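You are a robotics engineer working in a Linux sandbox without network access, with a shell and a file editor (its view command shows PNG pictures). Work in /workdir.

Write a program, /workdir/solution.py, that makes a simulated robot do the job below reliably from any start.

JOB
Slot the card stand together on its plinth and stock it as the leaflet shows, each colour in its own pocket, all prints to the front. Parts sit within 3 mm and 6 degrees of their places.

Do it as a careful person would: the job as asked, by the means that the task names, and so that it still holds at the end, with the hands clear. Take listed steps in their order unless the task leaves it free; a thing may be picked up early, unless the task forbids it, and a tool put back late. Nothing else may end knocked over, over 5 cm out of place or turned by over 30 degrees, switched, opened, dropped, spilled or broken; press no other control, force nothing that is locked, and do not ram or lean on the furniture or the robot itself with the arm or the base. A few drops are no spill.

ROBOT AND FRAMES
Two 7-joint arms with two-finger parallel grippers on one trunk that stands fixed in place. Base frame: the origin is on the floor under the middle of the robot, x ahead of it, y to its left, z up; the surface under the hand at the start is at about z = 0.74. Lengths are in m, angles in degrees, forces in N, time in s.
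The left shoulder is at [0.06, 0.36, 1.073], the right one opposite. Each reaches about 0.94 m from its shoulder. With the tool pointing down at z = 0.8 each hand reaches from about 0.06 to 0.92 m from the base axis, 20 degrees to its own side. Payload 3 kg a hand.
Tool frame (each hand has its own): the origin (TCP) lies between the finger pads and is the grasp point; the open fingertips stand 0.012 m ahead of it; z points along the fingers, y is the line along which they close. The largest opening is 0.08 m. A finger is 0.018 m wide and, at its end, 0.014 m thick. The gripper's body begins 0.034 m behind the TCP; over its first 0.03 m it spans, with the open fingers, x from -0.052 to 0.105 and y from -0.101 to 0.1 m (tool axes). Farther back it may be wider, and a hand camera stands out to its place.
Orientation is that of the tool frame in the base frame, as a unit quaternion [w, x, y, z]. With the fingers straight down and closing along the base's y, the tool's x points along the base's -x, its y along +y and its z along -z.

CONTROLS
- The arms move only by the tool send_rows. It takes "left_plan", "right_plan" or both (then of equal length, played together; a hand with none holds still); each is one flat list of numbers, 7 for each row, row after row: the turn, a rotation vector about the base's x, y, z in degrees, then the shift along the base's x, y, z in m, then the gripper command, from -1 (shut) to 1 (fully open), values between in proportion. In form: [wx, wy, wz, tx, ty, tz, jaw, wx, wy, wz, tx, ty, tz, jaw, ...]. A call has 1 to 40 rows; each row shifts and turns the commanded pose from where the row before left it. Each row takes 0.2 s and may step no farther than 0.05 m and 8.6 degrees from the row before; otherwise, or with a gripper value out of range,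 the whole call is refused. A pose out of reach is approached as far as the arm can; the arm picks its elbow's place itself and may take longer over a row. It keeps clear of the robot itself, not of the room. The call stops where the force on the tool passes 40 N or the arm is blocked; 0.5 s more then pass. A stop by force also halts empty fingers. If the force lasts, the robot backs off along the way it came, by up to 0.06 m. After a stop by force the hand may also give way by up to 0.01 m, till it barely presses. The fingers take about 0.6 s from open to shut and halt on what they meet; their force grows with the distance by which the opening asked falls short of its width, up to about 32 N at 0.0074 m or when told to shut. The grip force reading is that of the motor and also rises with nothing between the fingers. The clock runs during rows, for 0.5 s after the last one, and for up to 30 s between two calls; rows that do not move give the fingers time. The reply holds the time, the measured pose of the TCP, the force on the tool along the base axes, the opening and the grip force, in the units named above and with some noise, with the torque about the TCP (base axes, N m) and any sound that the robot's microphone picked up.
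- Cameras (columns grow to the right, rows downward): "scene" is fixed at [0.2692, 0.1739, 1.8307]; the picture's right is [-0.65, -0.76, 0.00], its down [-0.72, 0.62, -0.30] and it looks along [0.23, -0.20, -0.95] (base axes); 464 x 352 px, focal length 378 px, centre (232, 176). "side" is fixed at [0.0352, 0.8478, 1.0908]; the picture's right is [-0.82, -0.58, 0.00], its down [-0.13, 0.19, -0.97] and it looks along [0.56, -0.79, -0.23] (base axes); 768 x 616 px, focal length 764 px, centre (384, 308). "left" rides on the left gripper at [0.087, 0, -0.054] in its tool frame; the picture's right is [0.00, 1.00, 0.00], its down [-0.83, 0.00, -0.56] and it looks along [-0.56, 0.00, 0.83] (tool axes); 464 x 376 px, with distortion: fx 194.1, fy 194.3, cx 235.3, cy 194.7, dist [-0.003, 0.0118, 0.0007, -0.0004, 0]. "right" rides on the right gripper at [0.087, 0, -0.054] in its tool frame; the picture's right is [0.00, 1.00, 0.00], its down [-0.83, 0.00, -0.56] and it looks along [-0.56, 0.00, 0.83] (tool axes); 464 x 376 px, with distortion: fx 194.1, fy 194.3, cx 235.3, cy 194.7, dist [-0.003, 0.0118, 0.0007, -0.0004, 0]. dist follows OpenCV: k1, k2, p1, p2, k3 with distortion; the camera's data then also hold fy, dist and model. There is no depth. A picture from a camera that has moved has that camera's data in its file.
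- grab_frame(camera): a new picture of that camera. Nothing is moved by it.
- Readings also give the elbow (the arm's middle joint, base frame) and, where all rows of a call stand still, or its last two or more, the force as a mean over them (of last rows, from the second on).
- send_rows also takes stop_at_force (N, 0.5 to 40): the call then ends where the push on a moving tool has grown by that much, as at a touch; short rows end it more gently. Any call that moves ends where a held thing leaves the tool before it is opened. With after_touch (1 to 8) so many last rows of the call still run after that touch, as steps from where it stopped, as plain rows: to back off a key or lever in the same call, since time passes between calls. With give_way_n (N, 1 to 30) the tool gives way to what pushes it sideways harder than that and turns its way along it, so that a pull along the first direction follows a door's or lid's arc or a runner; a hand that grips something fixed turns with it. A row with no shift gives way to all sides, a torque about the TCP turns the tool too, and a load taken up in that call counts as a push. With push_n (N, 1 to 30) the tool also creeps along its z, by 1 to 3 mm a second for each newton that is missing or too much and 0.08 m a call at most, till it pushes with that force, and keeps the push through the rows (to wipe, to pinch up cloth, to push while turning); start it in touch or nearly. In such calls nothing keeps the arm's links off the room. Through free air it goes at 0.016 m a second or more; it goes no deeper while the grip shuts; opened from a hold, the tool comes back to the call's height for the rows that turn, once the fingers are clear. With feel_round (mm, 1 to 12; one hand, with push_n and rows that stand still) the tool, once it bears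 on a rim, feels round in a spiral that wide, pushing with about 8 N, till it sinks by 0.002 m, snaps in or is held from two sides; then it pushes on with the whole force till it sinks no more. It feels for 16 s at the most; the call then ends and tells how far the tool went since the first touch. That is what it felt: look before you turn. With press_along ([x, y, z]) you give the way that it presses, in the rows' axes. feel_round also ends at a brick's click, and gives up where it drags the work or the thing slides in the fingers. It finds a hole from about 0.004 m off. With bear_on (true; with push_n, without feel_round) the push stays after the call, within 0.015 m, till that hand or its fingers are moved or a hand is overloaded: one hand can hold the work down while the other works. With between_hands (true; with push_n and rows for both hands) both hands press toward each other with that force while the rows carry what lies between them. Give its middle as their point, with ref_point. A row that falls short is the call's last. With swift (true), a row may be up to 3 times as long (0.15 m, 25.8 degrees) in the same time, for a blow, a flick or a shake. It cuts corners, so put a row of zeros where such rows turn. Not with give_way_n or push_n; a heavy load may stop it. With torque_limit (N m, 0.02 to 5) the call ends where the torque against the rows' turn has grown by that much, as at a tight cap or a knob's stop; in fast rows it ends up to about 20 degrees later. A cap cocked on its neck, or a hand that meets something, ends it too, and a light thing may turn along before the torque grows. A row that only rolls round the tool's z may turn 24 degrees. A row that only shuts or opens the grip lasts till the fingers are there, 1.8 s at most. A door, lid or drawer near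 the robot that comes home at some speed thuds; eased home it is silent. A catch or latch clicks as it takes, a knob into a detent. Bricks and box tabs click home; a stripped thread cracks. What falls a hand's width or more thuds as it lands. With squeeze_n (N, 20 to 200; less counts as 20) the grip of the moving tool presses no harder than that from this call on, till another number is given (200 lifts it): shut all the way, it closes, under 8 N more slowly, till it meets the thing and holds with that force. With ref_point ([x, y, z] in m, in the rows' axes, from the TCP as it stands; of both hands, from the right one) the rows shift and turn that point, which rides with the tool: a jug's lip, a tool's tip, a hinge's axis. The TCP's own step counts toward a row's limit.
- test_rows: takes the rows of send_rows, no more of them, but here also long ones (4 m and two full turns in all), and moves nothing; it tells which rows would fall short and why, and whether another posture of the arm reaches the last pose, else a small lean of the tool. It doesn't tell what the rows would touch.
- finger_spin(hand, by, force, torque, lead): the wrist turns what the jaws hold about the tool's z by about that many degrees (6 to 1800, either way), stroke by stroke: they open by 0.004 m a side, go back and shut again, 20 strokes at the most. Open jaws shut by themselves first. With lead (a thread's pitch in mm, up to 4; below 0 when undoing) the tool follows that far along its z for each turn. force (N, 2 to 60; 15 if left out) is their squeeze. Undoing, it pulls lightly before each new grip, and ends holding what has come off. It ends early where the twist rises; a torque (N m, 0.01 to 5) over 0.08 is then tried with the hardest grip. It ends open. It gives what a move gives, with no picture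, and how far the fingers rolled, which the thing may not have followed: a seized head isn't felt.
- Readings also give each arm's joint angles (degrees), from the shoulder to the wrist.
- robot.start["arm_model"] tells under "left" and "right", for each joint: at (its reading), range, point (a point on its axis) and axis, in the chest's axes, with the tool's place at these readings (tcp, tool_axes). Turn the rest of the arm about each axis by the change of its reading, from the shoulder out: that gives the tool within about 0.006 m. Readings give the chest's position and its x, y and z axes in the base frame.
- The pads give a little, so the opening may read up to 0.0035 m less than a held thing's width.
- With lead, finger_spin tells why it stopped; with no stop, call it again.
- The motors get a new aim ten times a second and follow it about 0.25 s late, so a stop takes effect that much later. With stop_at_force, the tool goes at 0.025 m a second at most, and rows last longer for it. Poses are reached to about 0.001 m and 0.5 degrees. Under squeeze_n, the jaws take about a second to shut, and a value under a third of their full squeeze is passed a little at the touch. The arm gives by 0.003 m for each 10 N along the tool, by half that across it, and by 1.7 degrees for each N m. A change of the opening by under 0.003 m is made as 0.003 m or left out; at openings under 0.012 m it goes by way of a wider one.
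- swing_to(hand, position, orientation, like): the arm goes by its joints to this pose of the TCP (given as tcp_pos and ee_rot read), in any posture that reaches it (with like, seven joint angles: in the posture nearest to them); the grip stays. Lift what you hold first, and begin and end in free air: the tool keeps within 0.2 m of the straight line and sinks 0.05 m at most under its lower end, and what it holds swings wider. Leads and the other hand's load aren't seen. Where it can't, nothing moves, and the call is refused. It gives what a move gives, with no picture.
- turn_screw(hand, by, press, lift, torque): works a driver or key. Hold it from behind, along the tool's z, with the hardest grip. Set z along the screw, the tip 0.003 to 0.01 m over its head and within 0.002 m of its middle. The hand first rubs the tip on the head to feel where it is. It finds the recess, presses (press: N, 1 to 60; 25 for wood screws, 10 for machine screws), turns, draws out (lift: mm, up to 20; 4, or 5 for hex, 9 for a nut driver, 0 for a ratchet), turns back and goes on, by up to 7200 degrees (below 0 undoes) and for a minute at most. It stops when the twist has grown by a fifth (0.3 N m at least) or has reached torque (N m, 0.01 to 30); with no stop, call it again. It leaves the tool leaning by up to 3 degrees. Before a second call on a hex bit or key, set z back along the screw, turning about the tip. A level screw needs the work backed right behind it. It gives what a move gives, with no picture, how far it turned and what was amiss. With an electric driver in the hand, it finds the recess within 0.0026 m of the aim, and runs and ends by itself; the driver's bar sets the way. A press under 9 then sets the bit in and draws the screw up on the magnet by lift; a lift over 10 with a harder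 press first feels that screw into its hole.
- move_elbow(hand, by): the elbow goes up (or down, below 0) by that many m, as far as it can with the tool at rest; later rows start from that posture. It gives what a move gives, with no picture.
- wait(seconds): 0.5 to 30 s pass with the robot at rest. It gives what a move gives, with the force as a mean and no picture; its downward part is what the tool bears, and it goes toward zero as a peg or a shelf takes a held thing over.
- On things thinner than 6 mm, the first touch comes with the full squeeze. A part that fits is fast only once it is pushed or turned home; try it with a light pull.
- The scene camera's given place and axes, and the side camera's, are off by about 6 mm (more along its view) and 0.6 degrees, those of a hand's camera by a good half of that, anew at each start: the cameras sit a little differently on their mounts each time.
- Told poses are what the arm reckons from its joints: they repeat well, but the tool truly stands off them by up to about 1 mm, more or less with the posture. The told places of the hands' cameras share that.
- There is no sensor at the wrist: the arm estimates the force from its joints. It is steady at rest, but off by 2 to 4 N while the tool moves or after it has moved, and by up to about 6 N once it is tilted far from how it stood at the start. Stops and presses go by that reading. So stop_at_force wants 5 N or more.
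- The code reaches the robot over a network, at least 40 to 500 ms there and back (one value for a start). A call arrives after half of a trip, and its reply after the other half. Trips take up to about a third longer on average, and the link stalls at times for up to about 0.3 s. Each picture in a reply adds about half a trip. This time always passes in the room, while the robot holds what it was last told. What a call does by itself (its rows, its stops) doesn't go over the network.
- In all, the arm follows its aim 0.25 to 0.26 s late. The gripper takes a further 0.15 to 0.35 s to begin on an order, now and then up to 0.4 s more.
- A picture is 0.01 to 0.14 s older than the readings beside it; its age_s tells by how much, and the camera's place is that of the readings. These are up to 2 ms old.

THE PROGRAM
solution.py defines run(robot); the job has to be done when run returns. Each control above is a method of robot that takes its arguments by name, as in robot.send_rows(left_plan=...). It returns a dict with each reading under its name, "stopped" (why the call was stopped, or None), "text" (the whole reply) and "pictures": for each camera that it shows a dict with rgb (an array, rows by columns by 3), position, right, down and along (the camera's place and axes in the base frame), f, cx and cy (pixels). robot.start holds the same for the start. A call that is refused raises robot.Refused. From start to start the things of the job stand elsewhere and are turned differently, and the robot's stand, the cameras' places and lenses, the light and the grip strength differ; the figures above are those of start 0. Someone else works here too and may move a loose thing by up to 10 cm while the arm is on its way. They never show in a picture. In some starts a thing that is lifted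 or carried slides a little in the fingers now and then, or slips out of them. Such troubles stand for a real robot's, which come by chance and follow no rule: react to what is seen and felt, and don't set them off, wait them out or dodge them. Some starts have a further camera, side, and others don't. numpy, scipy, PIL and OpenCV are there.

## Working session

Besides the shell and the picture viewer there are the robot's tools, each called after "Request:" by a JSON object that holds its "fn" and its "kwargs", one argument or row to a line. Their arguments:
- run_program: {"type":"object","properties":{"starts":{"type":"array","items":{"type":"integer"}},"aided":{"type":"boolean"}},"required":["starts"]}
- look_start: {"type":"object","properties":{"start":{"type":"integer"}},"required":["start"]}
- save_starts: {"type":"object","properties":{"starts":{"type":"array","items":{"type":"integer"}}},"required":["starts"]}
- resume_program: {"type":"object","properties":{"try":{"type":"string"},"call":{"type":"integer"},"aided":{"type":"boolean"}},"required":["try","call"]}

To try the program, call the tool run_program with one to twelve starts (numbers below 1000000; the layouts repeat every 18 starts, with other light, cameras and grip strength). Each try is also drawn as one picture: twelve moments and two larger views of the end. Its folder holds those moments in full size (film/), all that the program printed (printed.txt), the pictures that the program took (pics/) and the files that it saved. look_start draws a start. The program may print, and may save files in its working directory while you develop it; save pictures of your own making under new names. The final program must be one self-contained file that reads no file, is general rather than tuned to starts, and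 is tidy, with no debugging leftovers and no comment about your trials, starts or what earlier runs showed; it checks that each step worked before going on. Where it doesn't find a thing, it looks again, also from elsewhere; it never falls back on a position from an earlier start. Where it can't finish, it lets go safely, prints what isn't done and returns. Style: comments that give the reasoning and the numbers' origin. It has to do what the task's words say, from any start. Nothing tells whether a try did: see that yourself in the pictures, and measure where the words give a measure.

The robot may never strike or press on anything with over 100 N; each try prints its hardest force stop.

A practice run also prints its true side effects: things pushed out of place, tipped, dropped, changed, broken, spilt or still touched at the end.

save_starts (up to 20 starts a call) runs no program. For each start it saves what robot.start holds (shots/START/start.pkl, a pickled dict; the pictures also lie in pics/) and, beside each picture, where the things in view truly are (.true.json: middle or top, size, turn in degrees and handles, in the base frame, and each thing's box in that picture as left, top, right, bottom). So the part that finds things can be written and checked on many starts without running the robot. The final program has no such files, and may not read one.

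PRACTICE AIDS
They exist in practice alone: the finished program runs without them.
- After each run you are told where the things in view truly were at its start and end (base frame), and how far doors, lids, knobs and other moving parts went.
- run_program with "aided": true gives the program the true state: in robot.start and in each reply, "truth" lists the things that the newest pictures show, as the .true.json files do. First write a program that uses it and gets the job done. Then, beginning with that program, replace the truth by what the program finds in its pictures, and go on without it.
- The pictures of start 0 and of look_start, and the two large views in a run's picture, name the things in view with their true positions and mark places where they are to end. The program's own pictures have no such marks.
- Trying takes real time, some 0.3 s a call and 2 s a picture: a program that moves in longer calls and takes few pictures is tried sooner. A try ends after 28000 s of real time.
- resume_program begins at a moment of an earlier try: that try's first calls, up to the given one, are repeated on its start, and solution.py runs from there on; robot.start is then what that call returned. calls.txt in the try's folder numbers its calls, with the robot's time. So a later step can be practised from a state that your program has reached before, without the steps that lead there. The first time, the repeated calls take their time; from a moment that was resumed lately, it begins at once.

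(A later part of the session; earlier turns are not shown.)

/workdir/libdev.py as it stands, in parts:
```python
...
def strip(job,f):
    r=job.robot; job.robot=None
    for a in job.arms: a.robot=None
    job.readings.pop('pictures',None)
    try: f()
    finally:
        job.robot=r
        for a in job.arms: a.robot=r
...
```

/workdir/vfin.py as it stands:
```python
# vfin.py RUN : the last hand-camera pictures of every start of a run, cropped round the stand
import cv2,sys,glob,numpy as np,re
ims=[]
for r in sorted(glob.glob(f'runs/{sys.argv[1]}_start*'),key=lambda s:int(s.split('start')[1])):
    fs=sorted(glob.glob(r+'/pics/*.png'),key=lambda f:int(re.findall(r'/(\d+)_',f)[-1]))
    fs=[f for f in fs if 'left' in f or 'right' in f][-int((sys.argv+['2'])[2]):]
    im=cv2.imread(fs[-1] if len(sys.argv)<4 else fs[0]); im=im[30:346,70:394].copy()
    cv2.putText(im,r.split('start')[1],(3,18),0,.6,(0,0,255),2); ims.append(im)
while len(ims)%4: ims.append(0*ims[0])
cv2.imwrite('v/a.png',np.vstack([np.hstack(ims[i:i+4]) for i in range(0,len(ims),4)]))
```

Request:
{"fn": "run_program", "kwargs": {
  "starts": [171,180,181,182,183,184,185,186,187,188,189,190]
}}

```text
start 171: the program ran to its end; ended at 1471 s after 665 calls; force stops 0; side effects: none; picture: runs/064_start171/film.png
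truly, at the start (base frame, m): card stand plinth middle [0.514, 0.102, 0.748], turned -87.0 degrees; price sign middle [0.358, 0.397, 0.77], turned -99.0 degrees; low cross board middle [0.403, 0.39, 0.777], turned -99.0 degrees; cross board middle [0.447, 0.383, 0.792], turned -99.0 degrees; cross board middle [0.492, 0.376, 0.792], turned -99.0 degrees; tall cross board middle [0.536, 0.369, 0.797], turned -99.0 degrees; stepped cheek middle [0.581, 0.362, 0.802], turned -99.0 degrees; stepped cheek middle [0.625, 0.356, 0.802], turned -99.0 degrees; pocket shelf middle [0.329, -0.284, 0.778], turned 105.0 degrees; pocket shelf middle [0.404, -0.26, 0.778], turned -90.0 degrees; pocket shelf middle [0.463, -0.26, 0.778], turned -90.0 degrees; note card pack middle [0.552, -0.443, 0.79], turned -148.0 degrees; note card pack middle [0.642, -0.18, 0.798], turned 139.0 degrees; note card pack middle [0.522, -0.316, 0.798], turned -90.0 degrees; note card pack middle [0.653, -0.297, 0.798], turned 14.0 degrees; note card pack middle [0.578, -0.204, 0.798], turned -90.0 degrees
truly, at the end (base frame, m): card stand plinth middle [0.514, 0.102, 0.748], turned -87.0 degrees; price sign middle [0.44, 0.098, 0.767], turned -87.0 degrees; low cross board middle [0.471, 0.1, 0.787], turned 93.0 degrees; cross board middle [0.507, 0.101, 0.802], turned 93.0 degrees; cross board middle [0.543, 0.103, 0.832], turned 93.0 degrees; tall cross board middle [0.579, 0.105, 0.867], turned 93.0 degrees; stepped cheek middle [0.529, 0.032, 0.799], turned 3.0 degrees; stepped cheek middle [0.522, 0.172, 0.799], turned 3.0 degrees; pocket shelf middle [0.489, 0.1, 0.812], turned -87.0 degrees; pocket shelf middle [0.561, 0.105, 0.872], turned 93.0 degrees; pocket shelf middle [0.526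, 0.101, 0.842], turned -87.0 degrees; note card pack middle [0.486, 0.144, 0.837], turned -87.0 degrees; note card pack middle [0.491, 0.055, 0.837], turned -88.0 degrees; note card pack middle [0.523, 0.147, 0.867], turned -86.0 degrees; note card pack middle [0.528, 0.058, 0.867], turned -86.0 degrees; note card pack middle [0.56, 0.147, 0.897], turned -87.0 degrees
The stand is built and stocked.

start 180: the program ran to its end; ended at 1890 s after 978 calls; force stops 0; side effects: none; picture: runs/064_start180/film.png
truly, at the start (base frame, m): card stand plinth middle [0.516, -0.044, 0.748], turned -94.0 degrees; price sign middle [0.38, 0.315, 0.77], turned -72.0 degrees; low cross board middle [0.423, 0.329, 0.777], turned -72.0 degrees; cross board middle [0.466, 0.342, 0.792], turned -72.0 degrees; cross board middle [0.509, 0.356, 0.792], turned -72.0 degrees; tall cross board middle [0.552, 0.37, 0.797], turned -72.0 degrees; stepped cheek middle [0.595, 0.384, 0.802], turned -72.0 degrees; stepped cheek middle [0.637, 0.398, 0.802], turned -72.0 degrees; pocket shelf middle [0.3, -0.325, 0.773], turned -87.0 degrees; pocket shelf middle [0.404, -0.31, 0.778], turned -90.0 degrees; pocket shelf middle [0.463, -0.31, 0.778], turned -90.0 degrees; note card pack middle [0.578, -0.366, 0.798], turned -90.0 degrees; note card pack middle [0.632, -0.24, 0.798], turned 72.0 degrees; note card pack middle [0.522, -0.366, 0.798], turned -90.0 degrees; note card pack middle [0.7, -0.311, 0.79], turned -121.0 degrees; note card pack middle [0.578, -0.254, 0.798], turned -90.0 degrees
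truly, at the end (base frame, m): card stand plinth middle [0.53, -0.048, 0.748], turned -90.0 degrees; price sign middle [0.456, -0.047, 0.767], turned -90.0 degrees; low cross board middle [0.487, -0.048, 0.787], turned -90.0 degrees; cross board middle [0.523, -0.048, 0.802], turned -90.0 degrees; cross board middle [0.559, -0.048, 0.832], turned -90.0 degrees; tall cross board middle [0.595, -0.049, 0.867], turned -90.0 degrees; stepped cheek middle [0.541, -0.118, 0.799], turned 0.0 degrees; stepped cheek middle [0.542, 0.022, 0.799], turned 0.0 degrees; pocket shelf middle [0.505, -0.048, 0.812], turned 90.0 degrees; pocket shelf middle [0.578, -0.046, 0.872], turned 90.0 degrees; pocket shelf middle [0.542, -0.047, 0.842], turned -90.0 degrees; note card pack middle [0.506, -0.004, 0.837], turned -90.0 degrees; note card pack middle [0.505, -0.091, 0.837], turned -91.0 degrees; note card pack middle [0.541, -0.004, 0.867], turned -90.0 degrees; note card pack middle [0.541, -0.091, 0.867], turned -91.0 degrees; note card pack middle [0.578, -0.003, 0.897], turned -90.0 degrees
Setback with the cheek 2 (stopped in row 5 (left hand): the held thing left the tool); going on.
Setback with the cheek 2 (stopped in row 4 (left hand): the held thing left the tool); going on.
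Setback with the shelf 3 (the stand is not as it was); going on.
Setback with the shelf 3 (the shelf 3 does not go in); going on.
Setback with the shelf 3 (the stand is not as it was); going on.
The stand is built and stocked.

start 181: the program ran to its end; ended at 1121 s after 649 calls; force stops 0; side effects: none; picture: runs/064_start181/film.png
truly, at the start (base frame, m): card stand plinth middle [0.528, -0.066, 0.748], turned -90.0 degrees; price sign middle [0.383, 0.251, 0.77], turned -96.0 degrees; low cross board middle [0.428, 0.246, 0.777], turned -96.0 degrees; cross board middle [0.473, 0.241, 0.792], turned -96.0 degrees; cross board middle [0.518, 0.236, 0.792], turned -96.0 degrees; tall cross board middle [0.562, 0.231, 0.797], turned -96.0 degrees; stepped cheek middle [0.607, 0.226, 0.802], turned -96.0 degrees; stepped cheek middle [0.652, 0.221, 0.802], turned -96.0 degrees; pocket shelf middle [0.345, -0.36, 0.778], turned -90.0 degrees; pocket shelf middle [0.404, -0.36, 0.778], turned -90.0 degrees; pocket shelf middle [0.463, -0.36, 0.778], turned -90.0 degrees; note card pack middle [0.624, -0.543, 0.752], turned -2.0 degrees; note card pack middle [0.701, -0.405, 0.79], turned 46.0 degrees; note card pack middle [0.525, -0.472, 0.798], turned 75.0 degrees; note card pack middle [0.791, -0.304, 0.79], turned 0.0 degrees; note card pack middle [0.578, -0.304, 0.798], turned -90.0 degrees
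truly, at the end (base frame, m): card stand plinth middle [0.528, -0.067, 0.748], turned -90.0 degrees; price sign middle [0.454, -0.066, 0.767], turned -90.0 degrees; low cross board middle [0.485, -0.067, 0.787], turned -90.0 degrees; cross board middle [0.521, -0.067, 0.802], turned -90.0 degrees; cross board middle [0.557, -0.067, 0.832], turned -90.0 degrees; tall cross board middle [0.593, -0.067, 0.867], turned -90.0 degrees; stepped cheek middle [0.539, -0.137, 0.799], turned 0.0 degrees; stepped cheek middle [0.539, 0.003, 0.799], turned 0.0 degrees; pocket shelf middle [0.503, -0.066, 0.812], turned 90.0 degrees; pocket shelf middle [0.575, -0.067, 0.872], turned 90.0 degrees; pocket shelf middle [0.539, -0.067, 0.842], turned -90.0 degrees; note card pack middle [0.502, -0.023, 0.837], turned -90.0 degrees; note card pack middle [0.502, -0.11, 0.837], turned -90.0 degrees; note card pack middle [0.539, -0.023, 0.867], turned -90.0 degrees; note card pack middle [0.539, -0.111, 0.867], turned -90.0 degrees; note card pack middle [0.574, -0.025, 0.897], turned -90.0 degrees
The stand is built and stocked.

start 182: the program ran to its end; ended at 1541 s after 735 calls; force stops 0; side effects: none; picture: runs/064_start182/film.png
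truly, at the start (base frame, m): card stand plinth middle [0.618, -0.04, 0.748], turned -95.0 degrees; price sign middle [0.48, 0.283, 0.77], turned -70.0 degrees; low cross board middle [0.522, 0.298, 0.777], turned -70.0 degrees; cross board middle [0.564, 0.314, 0.792], turned -70.0 degrees; cross board middle [0.607, 0.329, 0.792], turned -70.0 degrees; tall cross board middle [0.649, 0.344, 0.797], turned -70.0 degrees; stepped cheek middle [0.691, 0.359, 0.802], turned -70.0 degrees; stepped cheek middle [0.734, 0.374, 0.802], turned -70.0 degrees; pocket shelf middle [0.455, -0.375, 0.778], turned -86.0 degrees; pocket shelf middle [0.504, -0.31, 0.778], turned -90.0 degrees; pocket shelf middle [0.572, -0.337, 0.778], turned -94.0 degrees; note card pack middle [0.796, -0.441, 0.79], turned -54.0 degrees; note card pack middle [0.804, -0.347, 0.79], turned 29.0 degrees; note card pack middle [0.622, -0.366, 0.798], turned -90.0 degrees; note card pack middle [0.813, -0.219, 0.768], turned 50.0 degrees; note card pack middle [0.678, -0.254, 0.798], turned -90.0 degrees
truly, at the end (base frame, m): card stand plinth middle [0.618, -0.041, 0.748], turned -95.0 degrees; price sign middle [0.544, -0.034, 0.767], turned -95.0 degrees; low cross board middle [0.575, -0.036, 0.787], turned -95.0 degrees; cross board middle [0.611, -0.04, 0.802], turned -95.0 degrees; cross board middle [0.647, -0.043, 0.832], turned -95.0 degrees; tall cross board middle [0.683, -0.046, 0.867], turned -95.0 degrees; stepped cheek middle [0.623, -0.111, 0.799], turned -5.0 degrees; stepped cheek middle [0.635, 0.028, 0.799], turned -5.0 degrees; pocket shelf middle [0.629, -0.041, 0.842], turned 84.0 degrees; pocket shelf middle [0.665, -0.049, 0.872], turned -95.0 degrees; pocket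 shelf middle [0.593, -0.038, 0.812], turned -95.0 degrees; note card pack middle [0.598, 0.005, 0.837], turned -97.0 degrees; note card pack middle [0.589, -0.082, 0.837], turned -96.0 degrees; note card pack middle [0.633, 0.002, 0.867], turned -96.0 degrees; note card pack middle [0.625, -0.087, 0.867], turned -95.0 degrees; note card pack middle [0.668, -0.001, 0.897], turned -95.0 degrees
The stand is built and stocked.

start 183: the program ran to its end; ended at 1308 s after 657 calls; force stops 0; side effects: none; picture: runs/064_start183/film.png
truly, at the start (base frame, m): card stand plinth middle [0.464, -0.015, 0.748], turned -95.0 degrees; price sign middle [0.314, 0.242, 0.77], turned -82.0 degrees; low cross board middle [0.359, 0.248, 0.777], turned -82.0 degrees; cross board middle [0.403, 0.255, 0.792], turned -82.0 degrees; cross board middle [0.448, 0.262, 0.792], turned -82.0 degrees; tall cross board middle [0.492, 0.268, 0.797], turned -82.0 degrees; stepped cheek middle [0.537, 0.275, 0.802], turned -82.0 degrees; stepped cheek middle [0.581, 0.282, 0.802], turned -82.0 degrees; pocket shelf middle [0.295, -0.31, 0.778], turned -90.0 degrees; pocket shelf middle [0.354, -0.31, 0.778], turned -90.0 degrees; pocket shelf middle [0.413, -0.31, 0.778], turned -90.0 degrees; note card pack middle [0.537, -0.418, 0.798], turned 167.0 degrees; note card pack middle [0.533, -0.144, 0.766], turned 51.0 degrees; note card pack middle [0.472, -0.366, 0.798], turned -90.0 degrees; note card pack middle [0.654, -0.356, 0.79], turned -17.0 degrees; note card pack middle [0.528, -0.254, 0.798], turned -90.0 degrees
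truly, at the end (base frame, m): card stand plinth middle [0.464, -0.015, 0.748], turned -95.0 degrees; price sign middle [0.39, -0.009, 0.767], turned -95.0 degrees; low cross board middle [0.421, -0.012, 0.787], turned -95.0 degrees; cross board middle [0.457, -0.015, 0.802], turned -95.0 degrees; cross board middle [0.493, -0.018, 0.832], turned -95.0 degrees; tall cross board middle [0.529, -0.021, 0.867], turned -95.0 degrees; stepped cheek middle [0.47, -0.086, 0.799], turned -5.0 degrees; stepped cheek middle [0.481, 0.053, 0.799], turned -5.0 degrees; pocket shelf middle [0.475, -0.018, 0.842], turned 85.0 degrees; pocket shelf middle [0.511, -0.019, 0.872], turned 85.0 degrees; pocket shelf middle [0.44, -0.013, 0.812], turned -95.0 degrees; note card pack middle [0.443, 0.029, 0.837], turned -95.0 degrees; note card pack middle [0.436, -0.057, 0.837], turned -95.0 degrees; note card pack middle [0.479, 0.028, 0.867], turned -94.0 degrees; note card pack middle [0.473, -0.06, 0.867], turned -95.0 degrees; note card pack middle [0.515, 0.024, 0.897], turned -96.0 degrees
The stand is built and stocked.

start 184: the program ran to its end; ended at 1644 s after 777 calls; force stops 0; side effects: none; picture: runs/064_start184/film.png
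truly, at the start (base frame, m): card stand plinth middle [0.472, -0.012, 0.748], turned -88.0 degrees; price sign middle [0.31, 0.23, 0.77], turned -78.0 degrees; low cross board middle [0.354, 0.239, 0.777], turned -78.0 degrees; cross board middle [0.398, 0.248, 0.792], turned -78.0 degrees; cross board middle [0.442, 0.258, 0.792], turned -78.0 degrees; tall cross board middle [0.486, 0.267, 0.797], turned -78.0 degrees; stepped cheek middle [0.53, 0.276, 0.802], turned -78.0 degrees; stepped cheek middle [0.574, 0.285, 0.802], turned -78.0 degrees; pocket shelf middle [0.293, -0.37, 0.778], turned 79.0 degrees; pocket shelf middle [0.359, -0.321, 0.778], turned -90.0 degrees; pocket shelf middle [0.418, -0.322, 0.778], turned -90.0 degrees; note card pack middle [0.615, -0.512, 0.752], turned -136.0 degrees; note card pack middle [0.678, -0.275, 0.752], turned 70.0 degrees; note card pack middle [0.476, -0.378, 0.798], turned -90.0 degrees; note card pack middle [0.675, -0.382, 0.752], turned 69.0 degrees; note card pack middle [0.53, -0.204, 0.798], turned 104.0 degrees
truly, at the end (base frame, m): card stand plinth middle [0.472, -0.013, 0.748], turned -88.0 degrees; price sign middle [0.398, -0.016, 0.767], turned -88.0 degrees; low cross board middle [0.429, -0.014, 0.787], turned -87.0 degrees; cross board middle [0.465, -0.013, 0.802], turned -88.0 degrees; cross board middle [0.501, -0.011, 0.832], turned -88.0 degrees; tall cross board middle [0.537, -0.01, 0.867], turned -88.0 degrees; stepped cheek middle [0.486, -0.082, 0.799], turned 2.0 degrees; stepped cheek middle [0.48, 0.058, 0.799], turned 2.0 degrees; pocket shelf middle [0.446, -0.012, 0.812], turned -87.0 degrees; pocket shelf middle [0.483, -0.012, 0.842], turned 92.0 degrees; pocket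 shelf middle [0.52, -0.01, 0.872], turned 92.0 degrees; note card pack middle [0.445, 0.031, 0.837], turned -87.0 degrees; note card pack middle [0.449, -0.058, 0.837], turned -88.0 degrees; note card pack middle [0.481, 0.032, 0.867], turned -87.0 degrees; note card pack middle [0.485, -0.057, 0.867], turned -88.0 degrees; note card pack middle [0.517, 0.033, 0.897], turned -88.0 degrees
Setback with the yellow pack (there is no free way for the left hand); going on.
The stand is built and stocked.

start 185: the program ran to its end; ended at 1184 s after 668 calls; force stops 0; side effects: none; picture: runs/064_start185/film.png
truly, at the start (base frame, m): card stand plinth middle [0.457, -0.013, 0.748], turned -92.0 degrees; price sign middle [0.316, 0.361, 0.77], turned -100.0 degrees; low cross board middle [0.36, 0.353, 0.777], turned -100.0 degrees; cross board middle [0.404, 0.346, 0.792], turned -100.0 degrees; cross board middle [0.449, 0.338, 0.792], turned -100.0 degrees; tall cross board middle [0.493, 0.33, 0.797], turned -100.0 degrees; stepped cheek middle [0.537, 0.322, 0.802], turned -100.0 degrees; stepped cheek middle [0.582, 0.314, 0.802], turned -100.0 degrees; pocket shelf middle [0.295, -0.26, 0.778], turned -90.0 degrees; pocket shelf middle [0.354, -0.26, 0.778], turned -90.0 degrees; pocket shelf middle [0.413, -0.26, 0.778], turned -90.0 degrees; note card pack middle [0.543, -0.445, 0.752], turned -151.0 degrees; note card pack middle [0.568, -0.195, 0.798], turned 90.0 degrees; note card pack middle [0.395, -0.415, 0.79], turned 42.0 degrees; note card pack middle [0.652, -0.329, 0.79], turned 127.0 degrees; note card pack middle [0.528, -0.204, 0.798], turned -90.0 degrees
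truly, at the end (base frame, m): card stand plinth middle [0.455, -0.013, 0.748], turned -91.0 degrees; price sign middle [0.381, -0.012, 0.767], turned -91.0 degrees; low cross board middle [0.412, -0.012, 0.787], turned -91.0 degrees; cross board middle [0.449, -0.013, 0.802], turned -91.0 degrees; cross board middle [0.484, -0.014, 0.832], turned -91.0 degrees; tall cross board middle [0.52, -0.015, 0.867], turned -91.0 degrees; stepped cheek middle [0.465, -0.084, 0.799], turned -1.0 degrees; stepped cheek middle [0.468, 0.056, 0.799], turned -1.0 degrees; pocket shelf middle [0.467, -0.014, 0.842], turned -91.0 degrees; pocket shelf middle [0.503, -0.015, 0.872], turned 89.0 degrees; pocket shelf middle [0.431, -0.014, 0.812], turned -91.0 degrees; note card pack middle [0.431, 0.031, 0.837], turned -91.0 degrees; note card pack middle [0.428, -0.056, 0.837], turned -91.0 degrees; note card pack middle [0.468, 0.031, 0.867], turned -91.0 degrees; note card pack middle [0.465, -0.058, 0.867], turned -92.0 degrees; note card pack middle [0.503, 0.029, 0.897], turned -92.0 degrees
The stand is built and stocked.

start 186: the program ran to its end; ended at 1236 s after 628 calls; force stops 0; side effects: none; picture: runs/064_start186/film.png
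truly, at the start (base frame, m): card stand plinth middle [0.571, 0.018, 0.748], turned -87.0 degrees; price sign middle [0.414, 0.271, 0.77], turned -74.0 degrees; low cross board middle [0.457, 0.283, 0.777], turned -74.0 degrees; cross board middle [0.5, 0.296, 0.792], turned -74.0 degrees; cross board middle [0.544, 0.308, 0.792], turned -74.0 degrees; tall cross board middle [0.587, 0.321, 0.797], turned -74.0 degrees; stepped cheek middle [0.63, 0.333, 0.802], turned -74.0 degrees; stepped cheek middle [0.673, 0.346, 0.802], turned -74.0 degrees; pocket shelf middle [0.395, -0.26, 0.778], turned -90.0 degrees; pocket shelf middle [0.454, -0.26, 0.778], turned -90.0 degrees; pocket shelf middle [0.513, -0.26, 0.778], turned -90.0 degrees; note card pack middle [0.746, -0.39, 0.79], turned 136.0 degrees; note card pack middle [0.766, -0.283, 0.79], turned 149.0 degrees; note card pack middle [0.572, -0.316, 0.798], turned -90.0 degrees; note card pack middle [0.724, -0.161, 0.796], turned -163.0 degrees; note card pack middle [0.628, -0.204, 0.798], turned -90.0 degrees
truly, at the end (base frame, m): card stand plinth middle [0.571, 0.018, 0.748], turned -86.0 degrees; price sign middle [0.497, 0.013, 0.767], turned -86.0 degrees; low cross board middle [0.528, 0.015, 0.787], turned -86.0 degrees; cross board middle [0.564, 0.018, 0.802], turned -86.0 degrees; cross board middle [0.6, 0.02, 0.832], turned -86.0 degrees; tall cross board middle [0.636, 0.022, 0.867], turned -86.0 degrees; stepped cheek middle [0.587, -0.051, 0.799], turned 4.0 degrees; stepped cheek middle [0.578, 0.089, 0.799], turned 4.0 degrees; pocket shelf middle [0.582, 0.019, 0.842], turned 93.0 degrees; pocket shelf middle [0.618, 0.021, 0.872], turned -86.0 degrees; pocket shelf middle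 [0.547, 0.016, 0.812], turned -86.0 degrees; note card pack middle [0.544, 0.061, 0.837], turned -86.0 degrees; note card pack middle [0.548, -0.028, 0.837], turned -86.0 degrees; note card pack middle [0.58, 0.062, 0.867], turned -86.0 degrees; note card pack middle [0.585, -0.025, 0.867], turned -87.0 degrees; note card pack middle [0.616, 0.065, 0.897], turned -87.0 degrees
The stand is built and stocked.

start 187: the program ran to its end; ended at 1514 s after 727 calls; force stops 0; side effects: none; picture: runs/064_start187/film.png
truly, at the start (base frame, m): card stand plinth middle [0.458, -0.002, 0.748], turned -102.0 degrees; price sign middle [0.315, 0.293, 0.77], turned -76.0 degrees; low cross board middle [0.358, 0.304, 0.777], turned -76.0 degrees; cross board middle [0.402, 0.314, 0.792], turned -76.0 degrees; cross board middle [0.446, 0.325, 0.792], turned -76.0 degrees; tall cross board middle [0.489, 0.336, 0.797], turned -76.0 degrees; stepped cheek middle [0.533, 0.347, 0.802], turned -76.0 degrees; stepped cheek middle [0.577, 0.357, 0.802], turned -76.0 degrees; pocket shelf middle [0.295, -0.31, 0.778], turned -90.0 degrees; pocket shelf middle [0.354, -0.31, 0.778], turned -90.0 degrees; pocket shelf middle [0.413, -0.31, 0.778], turned -90.0 degrees; note card pack middle [0.539, -0.397, 0.798], turned 96.0 degrees; note card pack middle [0.587, -0.335, 0.798], turned -81.0 degrees; note card pack middle [0.472, -0.366, 0.798], turned -90.0 degrees; note card pack middle [0.738, -0.367, 0.79], turned 32.0 degrees; note card pack middle [0.528, -0.254, 0.798], turned -90.0 degrees
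truly, at the end (base frame, m): card stand plinth middle [0.458, -0.002, 0.748], turned -102.0 degrees; price sign middle [0.386, 0.014, 0.767], turned -102.0 degrees; low cross board middle [0.416, 0.007, 0.787], turned -102.0 degrees; cross board middle [0.451, -0.001, 0.802], turned -102.0 degrees; cross board middle [0.486, -0.009, 0.832], turned -102.0 degrees; tall cross board middle [0.521, -0.017, 0.867], turned -102.0 degrees; stepped cheek middle [0.454, -0.073, 0.799], turned -12.0 degrees; stepped cheek middle [0.484, 0.063, 0.799], turned -12.0 degrees; pocket shelf middle [0.469, -0.005, 0.842], turned 78.0 degrees; pocket shelf middle [0.503, -0.012, 0.872], turned 78.0 degrees; pocket shelf middle [0.434, 0.002, 0.812], turned -102.0 degrees; note card pack middle [0.443, 0.046, 0.837], turned -102.0 degrees; note card pack middle [0.424, -0.04, 0.837], turned -102.0 degrees; note card pack middle [0.478, 0.038, 0.867], turned -102.0 degrees; note card pack middle [0.459, -0.048, 0.867], turned -102.0 degrees; note card pack middle [0.512, 0.03, 0.897], turned -102.0 degrees
Setback with the price sign (there is no free way for the right hand); going on.
Setback with the price sign (the price sign is not as it should be); going on.
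Setback with the pink pack (stopped (right hand): the held thing left the tool); going on.
Setback with the red pack (stopped in row 3 (right hand): the held thing left the tool); going on.
The stand is built and stocked.

start 188: the program ran to its end; ended at 1323 s after 662 calls; force stops 0; side effects: none; picture: runs/064_start188/film.png
truly, at the start (base frame, m): card stand plinth middle [0.457, 0.035, 0.748], turned -95.0 degrees; price sign middle [0.324, 0.374, 0.77], turned -91.0 degrees; low cross board middle [0.369, 0.373, 0.777], turned -91.0 degrees; cross board middle [0.414, 0.372, 0.792], turned -91.0 degrees; cross board middle [0.459, 0.371, 0.792], turned -91.0 degrees; tall cross board middle [0.504, 0.369, 0.797], turned -91.0 degrees; stepped cheek middle [0.549, 0.368, 0.802], turned -91.0 degrees; stepped cheek middle [0.594, 0.367, 0.802], turned -91.0 degrees; pocket shelf middle [0.288, -0.308, 0.778], turned -89.0 degrees; pocket shelf middle [0.354, -0.26, 0.778], turned -90.0 degrees; pocket shelf middle [0.417, -0.24, 0.778], turned -79.0 degrees; note card pack middle [0.547, -0.447, 0.79], turned -71.0 degrees; note card pack middle [0.67, -0.212, 0.752], turned 98.0 degrees; note card pack middle [0.472, -0.316, 0.798], turned -90.0 degrees; note card pack middle [0.551, -0.111, 0.79], turned 180.0 degrees; note card pack middle [0.528, -0.204, 0.798], turned -90.0 degrees
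truly, at the end (base frame, m): card stand plinth middle [0.457, 0.035, 0.748], turned -95.0 degrees; price sign middle [0.384, 0.041, 0.767], turned -95.0 degrees; low cross board middle [0.415, 0.038, 0.787], turned -95.0 degrees; cross board middle [0.451, 0.035, 0.802], turned -94.0 degrees; cross board middle [0.487, 0.032, 0.832], turned -95.0 degrees; tall cross board middle [0.523, 0.029, 0.867], turned -95.0 degrees; stepped cheek middle [0.463, -0.036, 0.799], turned -5.0 degrees; stepped cheek middle [0.474, 0.104, 0.799], turned -5.0 degrees; pocket shelf middle [0.469, 0.033, 0.842], turned 85.0 degrees; pocket shelf middle [0.504, 0.031, 0.872], turned 86.0 degrees; pocket shelf middle [0.433, 0.036, 0.812], turned -94.0 degrees; note card pack middle [0.437, 0.079, 0.837], turned -95.0 degrees; note card pack middle [0.429, -0.007, 0.837], turned -95.0 degrees; note card pack middle [0.472, 0.077, 0.867], turned -94.0 degrees; note card pack middle [0.466, -0.009, 0.867], turned -94.0 degrees; note card pack middle [0.509, 0.074, 0.897], turned -95.0 degrees
The stand is built and stocked.

start 189: the program ran to its end; ended at 1236 s after 605 calls; force stops 0; side effects: none; picture: runs/064_start189/film.png
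truly, at the start (base frame, m): card stand plinth middle [0.514, 0.102, 0.748], turned -87.0 degrees; price sign middle [0.358, 0.397, 0.77], turned -99.0 degrees; low cross board middle [0.403, 0.39, 0.777], turned -99.0 degrees; cross board middle [0.447, 0.383, 0.792], turned -99.0 degrees; cross board middle [0.492, 0.376, 0.792], turned -99.0 degrees; tall cross board middle [0.536, 0.369, 0.797], turned -99.0 degrees; stepped cheek middle [0.581, 0.362, 0.802], turned -99.0 degrees; stepped cheek middle [0.625, 0.356, 0.802], turned -99.0 degrees; pocket shelf middle [0.329, -0.284, 0.778], turned 105.0 degrees; pocket shelf middle [0.404, -0.26, 0.778], turned -90.0 degrees; pocket shelf middle [0.463, -0.26, 0.778], turned -90.0 degrees; note card pack middle [0.552, -0.443, 0.79], turned -148.0 degrees; note card pack middle [0.642, -0.18, 0.798], turned 139.0 degrees; note card pack middle [0.522, -0.316, 0.798], turned -90.0 degrees; note card pack middle [0.653, -0.297, 0.798], turned 14.0 degrees; note card pack middle [0.578, -0.204, 0.798], turned -90.0 degrees
truly, at the end (base frame, m): card stand plinth middle [0.514, 0.102, 0.748], turned -87.0 degrees; price sign middle [0.44, 0.098, 0.767], turned -87.0 degrees; low cross board middle [0.471, 0.1, 0.787], turned -87.0 degrees; cross board middle [0.507, 0.102, 0.802], turned -87.0 degrees; cross board middle [0.543, 0.103, 0.832], turned -87.0 degrees; tall cross board middle [0.579, 0.105, 0.867], turned -87.0 degrees; stepped cheek middle [0.528, 0.033, 0.799], turned 3.0 degrees; stepped cheek middle [0.522, 0.172, 0.799], turned 3.0 degrees; pocket shelf middle [0.489, 0.101, 0.812], turned -87.0 degrees; pocket shelf middle [0.561, 0.105, 0.872], turned -87.0 degrees; pocket shelf middle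 [0.526, 0.102, 0.842], turned -87.0 degrees; note card pack middle [0.487, 0.144, 0.837], turned -87.0 degrees; note card pack middle [0.491, 0.057, 0.837], turned -87.0 degrees; note card pack middle [0.522, 0.145, 0.867], turned -86.0 degrees; note card pack middle [0.527, 0.057, 0.867], turned -87.0 degrees; note card pack middle [0.559, 0.148, 0.897], turned -88.0 degrees
The stand is built and stocked.

start 190: the program ran to its end; ended at 1546 s after 693 calls; force stops 0; side effects: none; picture: runs/064_start190/film.png
truly, at the start (base frame, m): card stand plinth middle [0.508, 0.081, 0.748], turned -93.0 degrees; price sign middle [0.382, 0.449, 0.77], turned -100.0 degrees; low cross board middle [0.427, 0.441, 0.777], turned -100.0 degrees; cross board middle [0.471, 0.434, 0.792], turned -100.0 degrees; cross board middle [0.515, 0.426, 0.792], turned -100.0 degrees; tall cross board middle [0.56, 0.419, 0.797], turned -100.0 degrees; stepped cheek middle [0.604, 0.411, 0.802], turned -100.0 degrees; stepped cheek middle [0.648, 0.404, 0.802], turned -100.0 degrees; pocket shelf middle [0.319, -0.251, 0.777], turned -106.0 degrees; pocket shelf middle [0.404, -0.21, 0.778], turned -90.0 degrees; pocket shelf middle [0.463, -0.21, 0.778], turned -90.0 degrees; note card pack middle [0.579, -0.221, 0.798], turned -107.0 degrees; note card pack middle [0.619, -0.06, 0.79], turned 4.0 degrees; note card pack middle [0.522, -0.266, 0.798], turned -90.0 degrees; note card pack middle [0.704, -0.221, 0.756], turned 142.0 degrees; note card pack middle [0.592, -0.132, 0.798], turned -153.0 degrees
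truly, at the end (base frame, m): card stand plinth middle [0.508, 0.081, 0.748], turned -93.0 degrees; price sign middle [0.434, 0.084, 0.767], turned -93.0 degrees; low cross board middle [0.465, 0.083, 0.787], turned 87.0 degrees; cross board middle [0.501, 0.081, 0.802], turned 87.0 degrees; cross board middle [0.537, 0.079, 0.832], turned 87.0 degrees; tall cross board middle [0.573, 0.077, 0.867], turned 87.0 degrees; stepped cheek middle [0.516, 0.01, 0.799], turned -3.0 degrees; stepped cheek middle [0.522, 0.15, 0.799], turned -3.0 degrees; pocket shelf middle [0.483, 0.081, 0.812], turned 87.0 degrees; pocket shelf middle [0.555, 0.079, 0.872], turned 88.0 degrees; pocket shelf middle [0.519, 0.08, 0.842], turned -92.0 degrees; note card pack middle [0.485, 0.125, 0.837], turned -93.0 degrees; note card pack middle [0.48, 0.038, 0.837], turned -93.0 degrees; note card pack middle [0.52, 0.124, 0.867], turned -92.0 degrees; note card pack middle [0.515, 0.037, 0.867], turned -92.0 degrees; note card pack middle [0.556, 0.123, 0.897], turned -93.0 degrees
The stand is built and stocked.
```

```bash
cd /workdir && cat > tru.py <<'E'
# lines: start, then x y (mm) of plinth sign b1 b2 b3 b4 cheekR cheekL, 3 shelves (any order), 5 packs
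import sys,numpy as np
from scipy.optimize import least_squares
N=np.array([[0,0],[0,-74],[0,-43],[0,-7],[0,29],[0,65],[70,11],[-70,11]],float)
for line in sys.stdin:
    if not line.strip(): continue
    n,*v=line.split(); P=np.array(v,float).reshape(-1,2)
    R=lambda a:np.array([[np.cos(a),-np.sin(a)],[np.sin(a),np.cos(a)]])
    x=least_squares(lambda x:((P[:8]-x[:2])@R(x[2])-N).ravel(),[*P[0],-1.57]).x
    Q=(P-x[:2])@R(x[2]); sh=Q[8:11][np.argsort(Q[8:11,1])]-[[0,-25],[0,11],[0,47]]
    pk=Q[11:]-np.array([[-44,-25],[44,-25],[-44,11],[44,11],[-44,47]])
    print(n,'flat max %.1f'%np.linalg.norm(Q[:8]-N,axis=1).max(),'| shelves',' '.join('%4.1f,%4.1f'%tuple(e) for e in sh),'| packs',' '.join('%4.1f,%4.1f'%tuple(e) for e in pk),'| worst %.1f'%np.linalg.norm(np.r_[sh,pk],axis=1).max())
E
cat > v/t064.txt <<'E'
171 514 102 440 98 471 100 507 101 543 103 579 105 529 32 522 172 489 100 561 105 526 101 486 144 491 55 523 147 528 58 560 147
180 530 -48 456 -47 487 -48 523 -48 559 -48 595 -49 541 -118 542 22 505 -48 578 -46 542 -47 506 -4 505 -91 541 -4 541 -91 578 -3
181 528 -67 454 -66 485 -67 521 -67 557 -67 593 -67 539 -137 539 3 503 -66 575 -67 539 -67 502 -23 502 -110 539 -23 539 -111 574 -25
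182 618 -41 544 -34 575 -36 611 -40 647 -43 683 -46 623 -111 635 28 629 -41 665 -49 593 -38 598 5 589 -82 633 2 625 -87 668 -1
183 464 -15 390 -9 421 -12 457 -15 493 -18 529 -21 470 -86 481 53 475 -18 511 -19 440 -13 443 29 436 -57 479 28 473 -60 515 24
184 472 -13 398 -16 429 -14 465 -13 501 -11 537 -10 486 -82 480 58 446 -12 483 -12 520 -10 445 31 449 -58 481 32 485 -57 517 33
185 455 -13 381 -12 412 -12 449 -13 484 -14 520 -15 465 -84 468 56 467 -14 503 -15 431 -14 431 31 428 -56 468 31 465 -58 503 29
186 571 18 497 13 528 15 564 18 600 20 636 22 587 -51 578 89 582 19 618 21 547 16 544 61 548 -28 580 62 585 -25 616 65
187 458 -2 386 14 416 7 451 -1 486 -9 521 -17 454 -73 484 63 469 -5 503 -12 434 2 443 46 424 -40 478 38 459 -48 512 30
188 457 35 384 41 415 38 451 35 487 32 523 29 463 -36 474 104 469 33 504 31 433 36 437 79 429 -7 472 77 466 -9 509 74
189 514 102 440 98 471 100 507 102 543 103 579 105 528 33 522 172 489 101 561 105 526 102 487 144 491 57 522 145 527 57 559 148
190 508 81 434 84 465 83 501 81 537 79 573 77 516 10 522 150 483 81 555 79 519 80 485 125 480 38 520 124 515 37 556 123
E
cat > v/t062.txt <<'E'
168 571 18 497 13 528 15 564 17 600 19 636 21 586 -52 578 88 547 17 618 21 582 19 544 59 549 -28 579 62 584 -27 616 65
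169 457 -3 385 13 416 7 451 -1 486 -9 521 -17 453 -74 483 63 468 -5 503 -13 434 3 442 44 424 -41 478 37 459 -47 513 30
170 458 34 384 40 415 38 451 35 487 32 523 29 464 -37 475 103 433 36 505 30 469 33 437 80 431 -7 473 77 466 -12 509 74
172 509 80 435 84 467 82 503 81 538 79 575 77 517 10 524 150 485 81 556 79 520 80 486 126 482 38 522 124 518 35 559 121
173 508 77 433 80 465 79 501 78 537 77 573 75 517 7 521 147 519 78 555 77 483 79 484 123 482 34 520 121 518 33 556 120
174 570 -22 496 -30 527 -26 563 -22 599 -19 635 -15 589 -90 573 49 546 -24 617 -16 581 -20 540 19 551 -68 576 23 585 -64 613 26
175 516 65 442 65 473 65 509 65 545 65 581 65 527 -5 527 135 563 65 527 65 491 64 490 109 490 22 526 108 527 21 563 109
176 601 126 527 124 559 125 595 126 631 127 667 128 614 56 611 197 612 127 649 128 577 126 576 170 578 81 612 171 615 82 648 172
177 500 -17 429 3 459 -6 493 -15 528 -25 563 -35 492 -88 530 47 477 -11 545 -29 511 -20 488 32 465 -52 523 22 499 -63 557 12
178 469 -22 395 -25 427 -24 463 -23 499 -21 535 -19 484 -92 478 48 517 -20 481 -22 445 -23 443 20 447 -67 479 21 482 -66 515 22
179 468 -24 394 -17 426 -20 462 -23 497 -27 533 -30 473 -95 487 44 479 -26 515 -29 444 -22 448 22 440 -66 483 19 475 -69 520 16
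156 571 -23 498 -31 529 -28 565 -24 600 -20 636 -16 590 -92 575 48 547 -27 618 -18 582 -21 543 17 551 -70 577 22 587 -66 614 24
157 517 65 443 64 474 65 511 65 546 65 582 66 529 -5 528 135 564 65 529 65 492 65 492 110 493 21 528 109 529 22 564 108
158 602 127 528 125 559 126 595 126 631 127 667 128 615 57 612 197 613 127 649 129 577 126 576 170 577 83 612 169 614 83 649 171
159 500 -18 429 2 458 -6 493 -16 528 -26 562 -36 491 -88 529 46 476 -12 545 -31 511 -20 487 31 464 -54 522 22 498 -64 557 12
160 468 -22 395 -25 426 -24 462 -22 498 -21 534 -19 483 -92 477 48 517 -20 480 -20 443 -23 443 20 445 -68 478 23 481 -65 514 22
161 470 -22 396 -13 427 -17 463 -21 499 -26 534 -31 472 -93 490 46 481 -25 516 -28 446 -19 450 25 440 -62 487 19 476 -67 523 15
162 516 -44 443 -38 474 -41 510 -43 546 -46 582 -48 523 -114 532 25 491 -42 564 -48 527 -45 495 2 488 -85 531 -3 525 -90 567 -4
163 528 -66 454 -66 485 -66 521 -66 557 -67 593 -67 539 -137 540 4 503 -66 575 -67 539 -67 504 -22 502 -109 539 -22 538 -111 576 -23
164 617 -40 543 -33 574 -36 610 -40 646 -43 682 -47 621 -111 634 28 628 -43 664 -45 593 -38 597 4 588 -82 632 2 624 -85 668 -2
165 464 -15 390 -9 421 -12 457 -15 493 -18 529 -21 469 -86 481 54 475 -17 511 -19 440 -14 442 30 436 -58 479 27 472 -60 515 24
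166 472 -10 398 -13 429 -12 465 -10 501 -9 537 -7 486 -79 480 60 448 -11 483 -11 518 -8 445 33 448 -55 481 35 485 -54 517 34
167 457 -13 383 -11 414 -12 450 -13 487 -14 522 -15 466 -84 470 56 468 -14 504 -15 432 -13 434 32 430 -56 470 29 468 -57 506 30
E
python tru.py < v/t064.txt; echo; python tru.py < v/t062.txt | awk '{printf "%s:%s ",$1,$NF}'; python vfin.py 064
```

```text
171 flat max 0.6 | shelves  0.4,-0.2  1.3, 0.8 -1.0,-0.0 | packs  0.4,-1.0  1.5,-0.4 -0.8, 0.1  0.3, 0.7  1.0, 1.0 | worst 1.5
180 flat max 0.5 | shelves  0.2,-0.1 -1.1, 0.9 -2.5, 0.9 | packs  0.2, 0.5 -0.8, 0.3 -0.1,-0.5 -1.1, 0.3 -1.5, 0.5 | worst 2.6
181 flat max 0.6 | shelves -0.8,-0.0  0.1, 0.0 -0.0, 0.0 | packs  0.2,-1.1 -0.8,-0.9  0.1,-0.1  0.1, 0.1  2.0,-1.1 | worst 2.3
182 flat max 0.7 | shelves -0.3,-0.1 -0.4, 0.0  4.4, 0.6 | packs  0.5, 1.1 -0.1,-0.2  0.4, 0.2  1.7, 0.1  0.3,-0.6 | worst 4.4
183 flat max 0.7 | shelves -0.5, 0.8  1.6, 0.1 -0.3, 0.0 | packs  1.4, 0.3 -0.3, 0.4 -0.5, 0.2 -0.3, 1.5  0.5, 0.4 | worst 1.6
184 flat max 0.4 | shelves -1.7,-1.0 -0.1, 0.0 -0.5, 1.1 | packs -0.7,-0.1  0.4, 0.1 -0.2,-0.1  0.9, 0.1  0.4,-0.1 | worst 1.9
185 flat max 0.8 | shelves  1.2, 0.8  0.3, 0.8  0.5, 0.8 | packs  0.2,-0.3 -0.8,-1.3 -0.7, 0.7  0.4,-0.2  0.5,-0.2 | worst 1.5
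186 flat max 0.6 | shelves  0.5, 0.8 -0.2,-0.1  0.1,-0.0 | packs -0.6, 0.7  0.5,-1.1  0.7, 0.7 -0.1, 0.0  0.1, 0.8 | worst 1.2
187 flat max 0.7 | shelves  0.9, 0.6  0.0, 0.3 -0.6,-1.0 | packs  0.0,-0.3  0.1, 0.1  0.1,-0.4  0.2, 0.0  0.4,-1.4 | worst 1.5
188 flat max 0.8 | shelves  0.7, 0.2  0.7, 0.4 -0.1,-0.6 | packs  1.5, 0.7 -0.1,-0.2  0.6,-0.3 -1.2, 0.8  0.6, 0.9 | worst 1.7
189 flat max 0.5 | shelves -0.2,-0.0  0.5, 1.0 -0.9, 0.1 | packs  0.7,-0.0 -0.2,-0.0  1.3,-1.0  1.5,-0.1  0.0, 0.1 | worst 1.7
190 flat max 0.5 | shelves  0.8, 0.0  0.1, 0.0 -0.7, 0.0 | packs  0.7,-0.1 -0.1,-0.9  0.1,-1.1 -0.8,-1.9 -0.7,-1.1 | worst 2.1

168:1.4 169:1.6 170:1.5 172:1.1 173:1.0 174:1.5 175:1.4 176:1.3 177:1.2 178:1.8 179:1.0 156:1.8 157:1.5 158:1.9 159:1.3 160:1.9 161:1.4 162:2.5 163:1.4 164:2.0 165:1.2 166:2.0 167:1.5 
```

View /workdir/v/a.png

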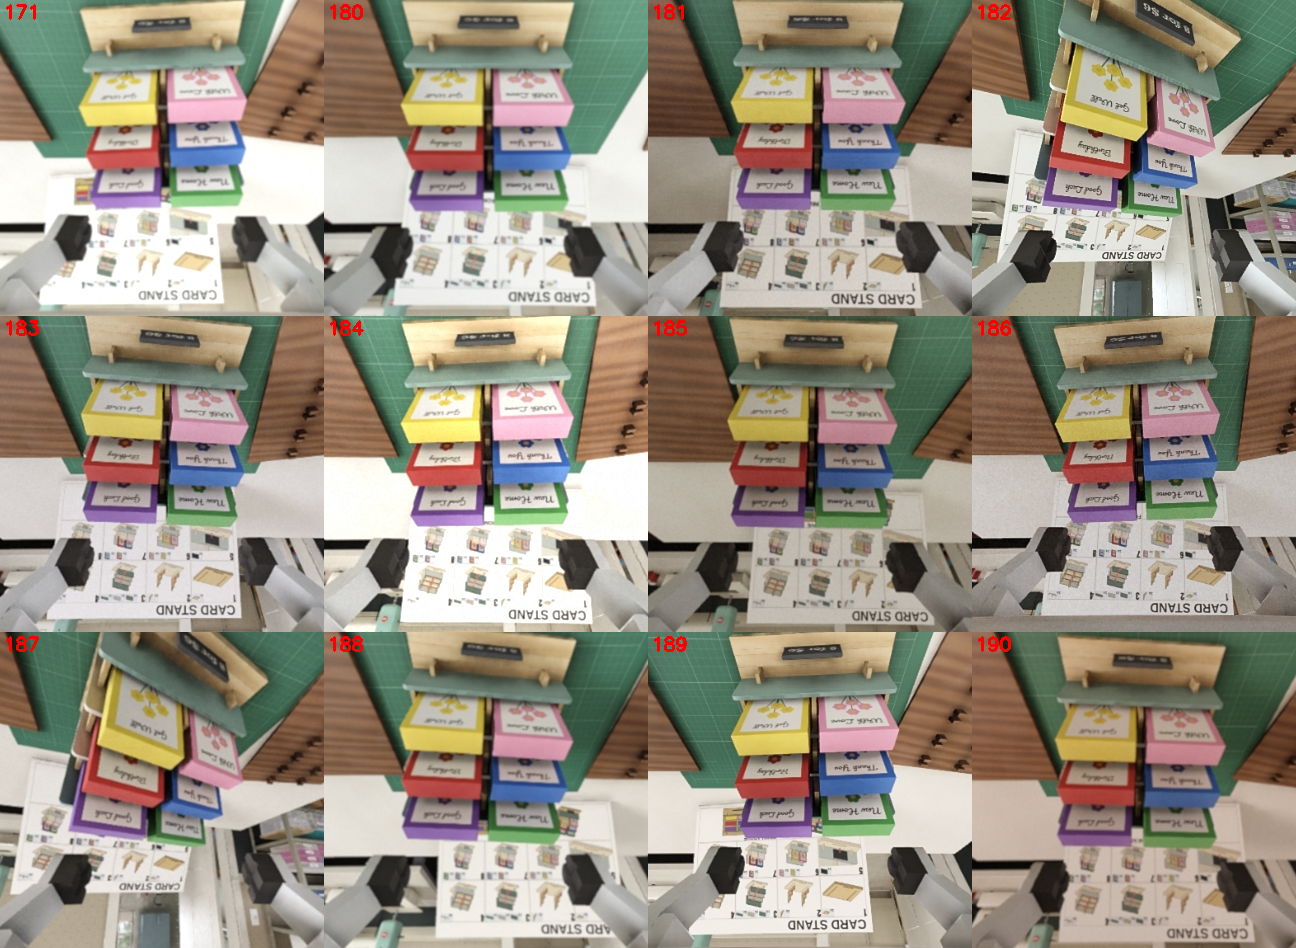

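```bash
cd /workdir && cmp solution.py final_e42.py && echo same && wc -l solution.py src/*.py && ls | head -80 && cat v/t064.txt
```

```text
same
  2838 solution.py
    90 src/a_head.py
   128 src/b_parts.py
   147 src/c_body.py
   238 src/d_sight.py
   536 src/e_find.py
   117 src/f_arm.py
   263 src/g_cell.py
    93 src/h_plan.py
   358 src/i_watch.py
   862 src/j_job.py
  5670 total
__pycache__
b0_flat.txt
b1_flat.txt
bench.py
build.py
cal0.pkl
cal1.pkl
chk.py
core0.py
data
det.sh
dev.py
devlib.py
drop.json
e1.py
e10.py
e11.py
e12.py
e13.py
e14.py
e15.py
e16.py
e17.py
e18.py
e19.py
e2.py
e20.py
e21.py
e22.py
e23.py
e24.py
e25.py
e26.py
e27.py
e28.py
e29.py
e3.py
e30.py
e31.py
e32.py
e33.py
e34.py
e35.py
e36.py
e37.py
e38.py
e39.py
e4.py
e40.py
e41.py
e42.py
e5.py
e6.py
e7.py
e8.py
e9.py
ed.py
ev.sh
exp.py
faces.pkl
final_e40.py
final_e42.py
ins.sh
lg.sh
lib.py
libdev.py
log0.pkl
log1.pkl
m1.py
m2.py
meas.py
off.py
offd.py
par.sh
pics
resume.json
rs.py
runs
sh.sh
171 514 102 440 98 471 100 507 101 543 103 579 105 529 32 522 172 489 100 561 105 526 101 486 144 491 55 523 147 528 58 560 147
180 530 -48 456 -47 487 -48 523 -48 559 -48 595 -49 541 -118 542 22 505 -48 578 -46 542 -47 506 -4 505 -91 541 -4 541 -91 578 -3
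181 528 -67 454 -66 485 -67 521 -67 557 -67 593 -67 539 -137 539 3 503 -66 575 -67 539 -67 502 -23 502 -110 539 -23 539 -111 574 -25
182 618 -41 544 -34 575 -36 611 -40 647 -43 683 -46 623 -111 635 28 629 -41 665 -49 593 -38 598 5 589 -82 633 2 625 -87 668 -1
183 464 -15 390 -9 421 -12 457 -15 493 -18 529 -21 470 -86 481 53 475 -18 511 -19 440 -13 443 29 436 -57 479 28 473 -60 515 24
184 472 -13 398 -16 429 -14 465 -13 501 -11 537 -10 486 -82 480 58 446 -12 483 -12 520 -10 445 31 449 -58 481 32 485 -57 517 33
185 455 -13 381 -12 412 -12 449 -13 484 -14 520 -15 465 -84 468 56 467 -14 503 -15 431 -14 431 31 428 -56 468 31 465 -58 503 29
186 571 18 497 13 528 15 564 18 600 20 636 22 587 -51 578 89 582 19 618 21 547 16 544 61 548 -28 580 62 585 -25 616 65
187 458 -2 386 14 416 7 451 -1 486 -9 521 -17 454 -73 484 63 469 -5 503 -12 434 2 443 46 424 -40 478 38 459 -48 512 30
188 457 35 384 41 415 38 451 35 487 32 523 29 463 -36 474 104 469 33 504 31 433 36 437 79 429 -7 472 77 466 -9 509 74
189 514 102 440 98 471 100 507 102 543 103 579 105 528 33 522 172 489 101 561 105 526 102 487 144 491 57 522 145 527 57 559 148
190 508 81 434 84 465 83 501 81 537 79 573 77 516 10 522 150 483 81 555 79 519 80 485 125 480 38 520 124 515 37 556 123
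```

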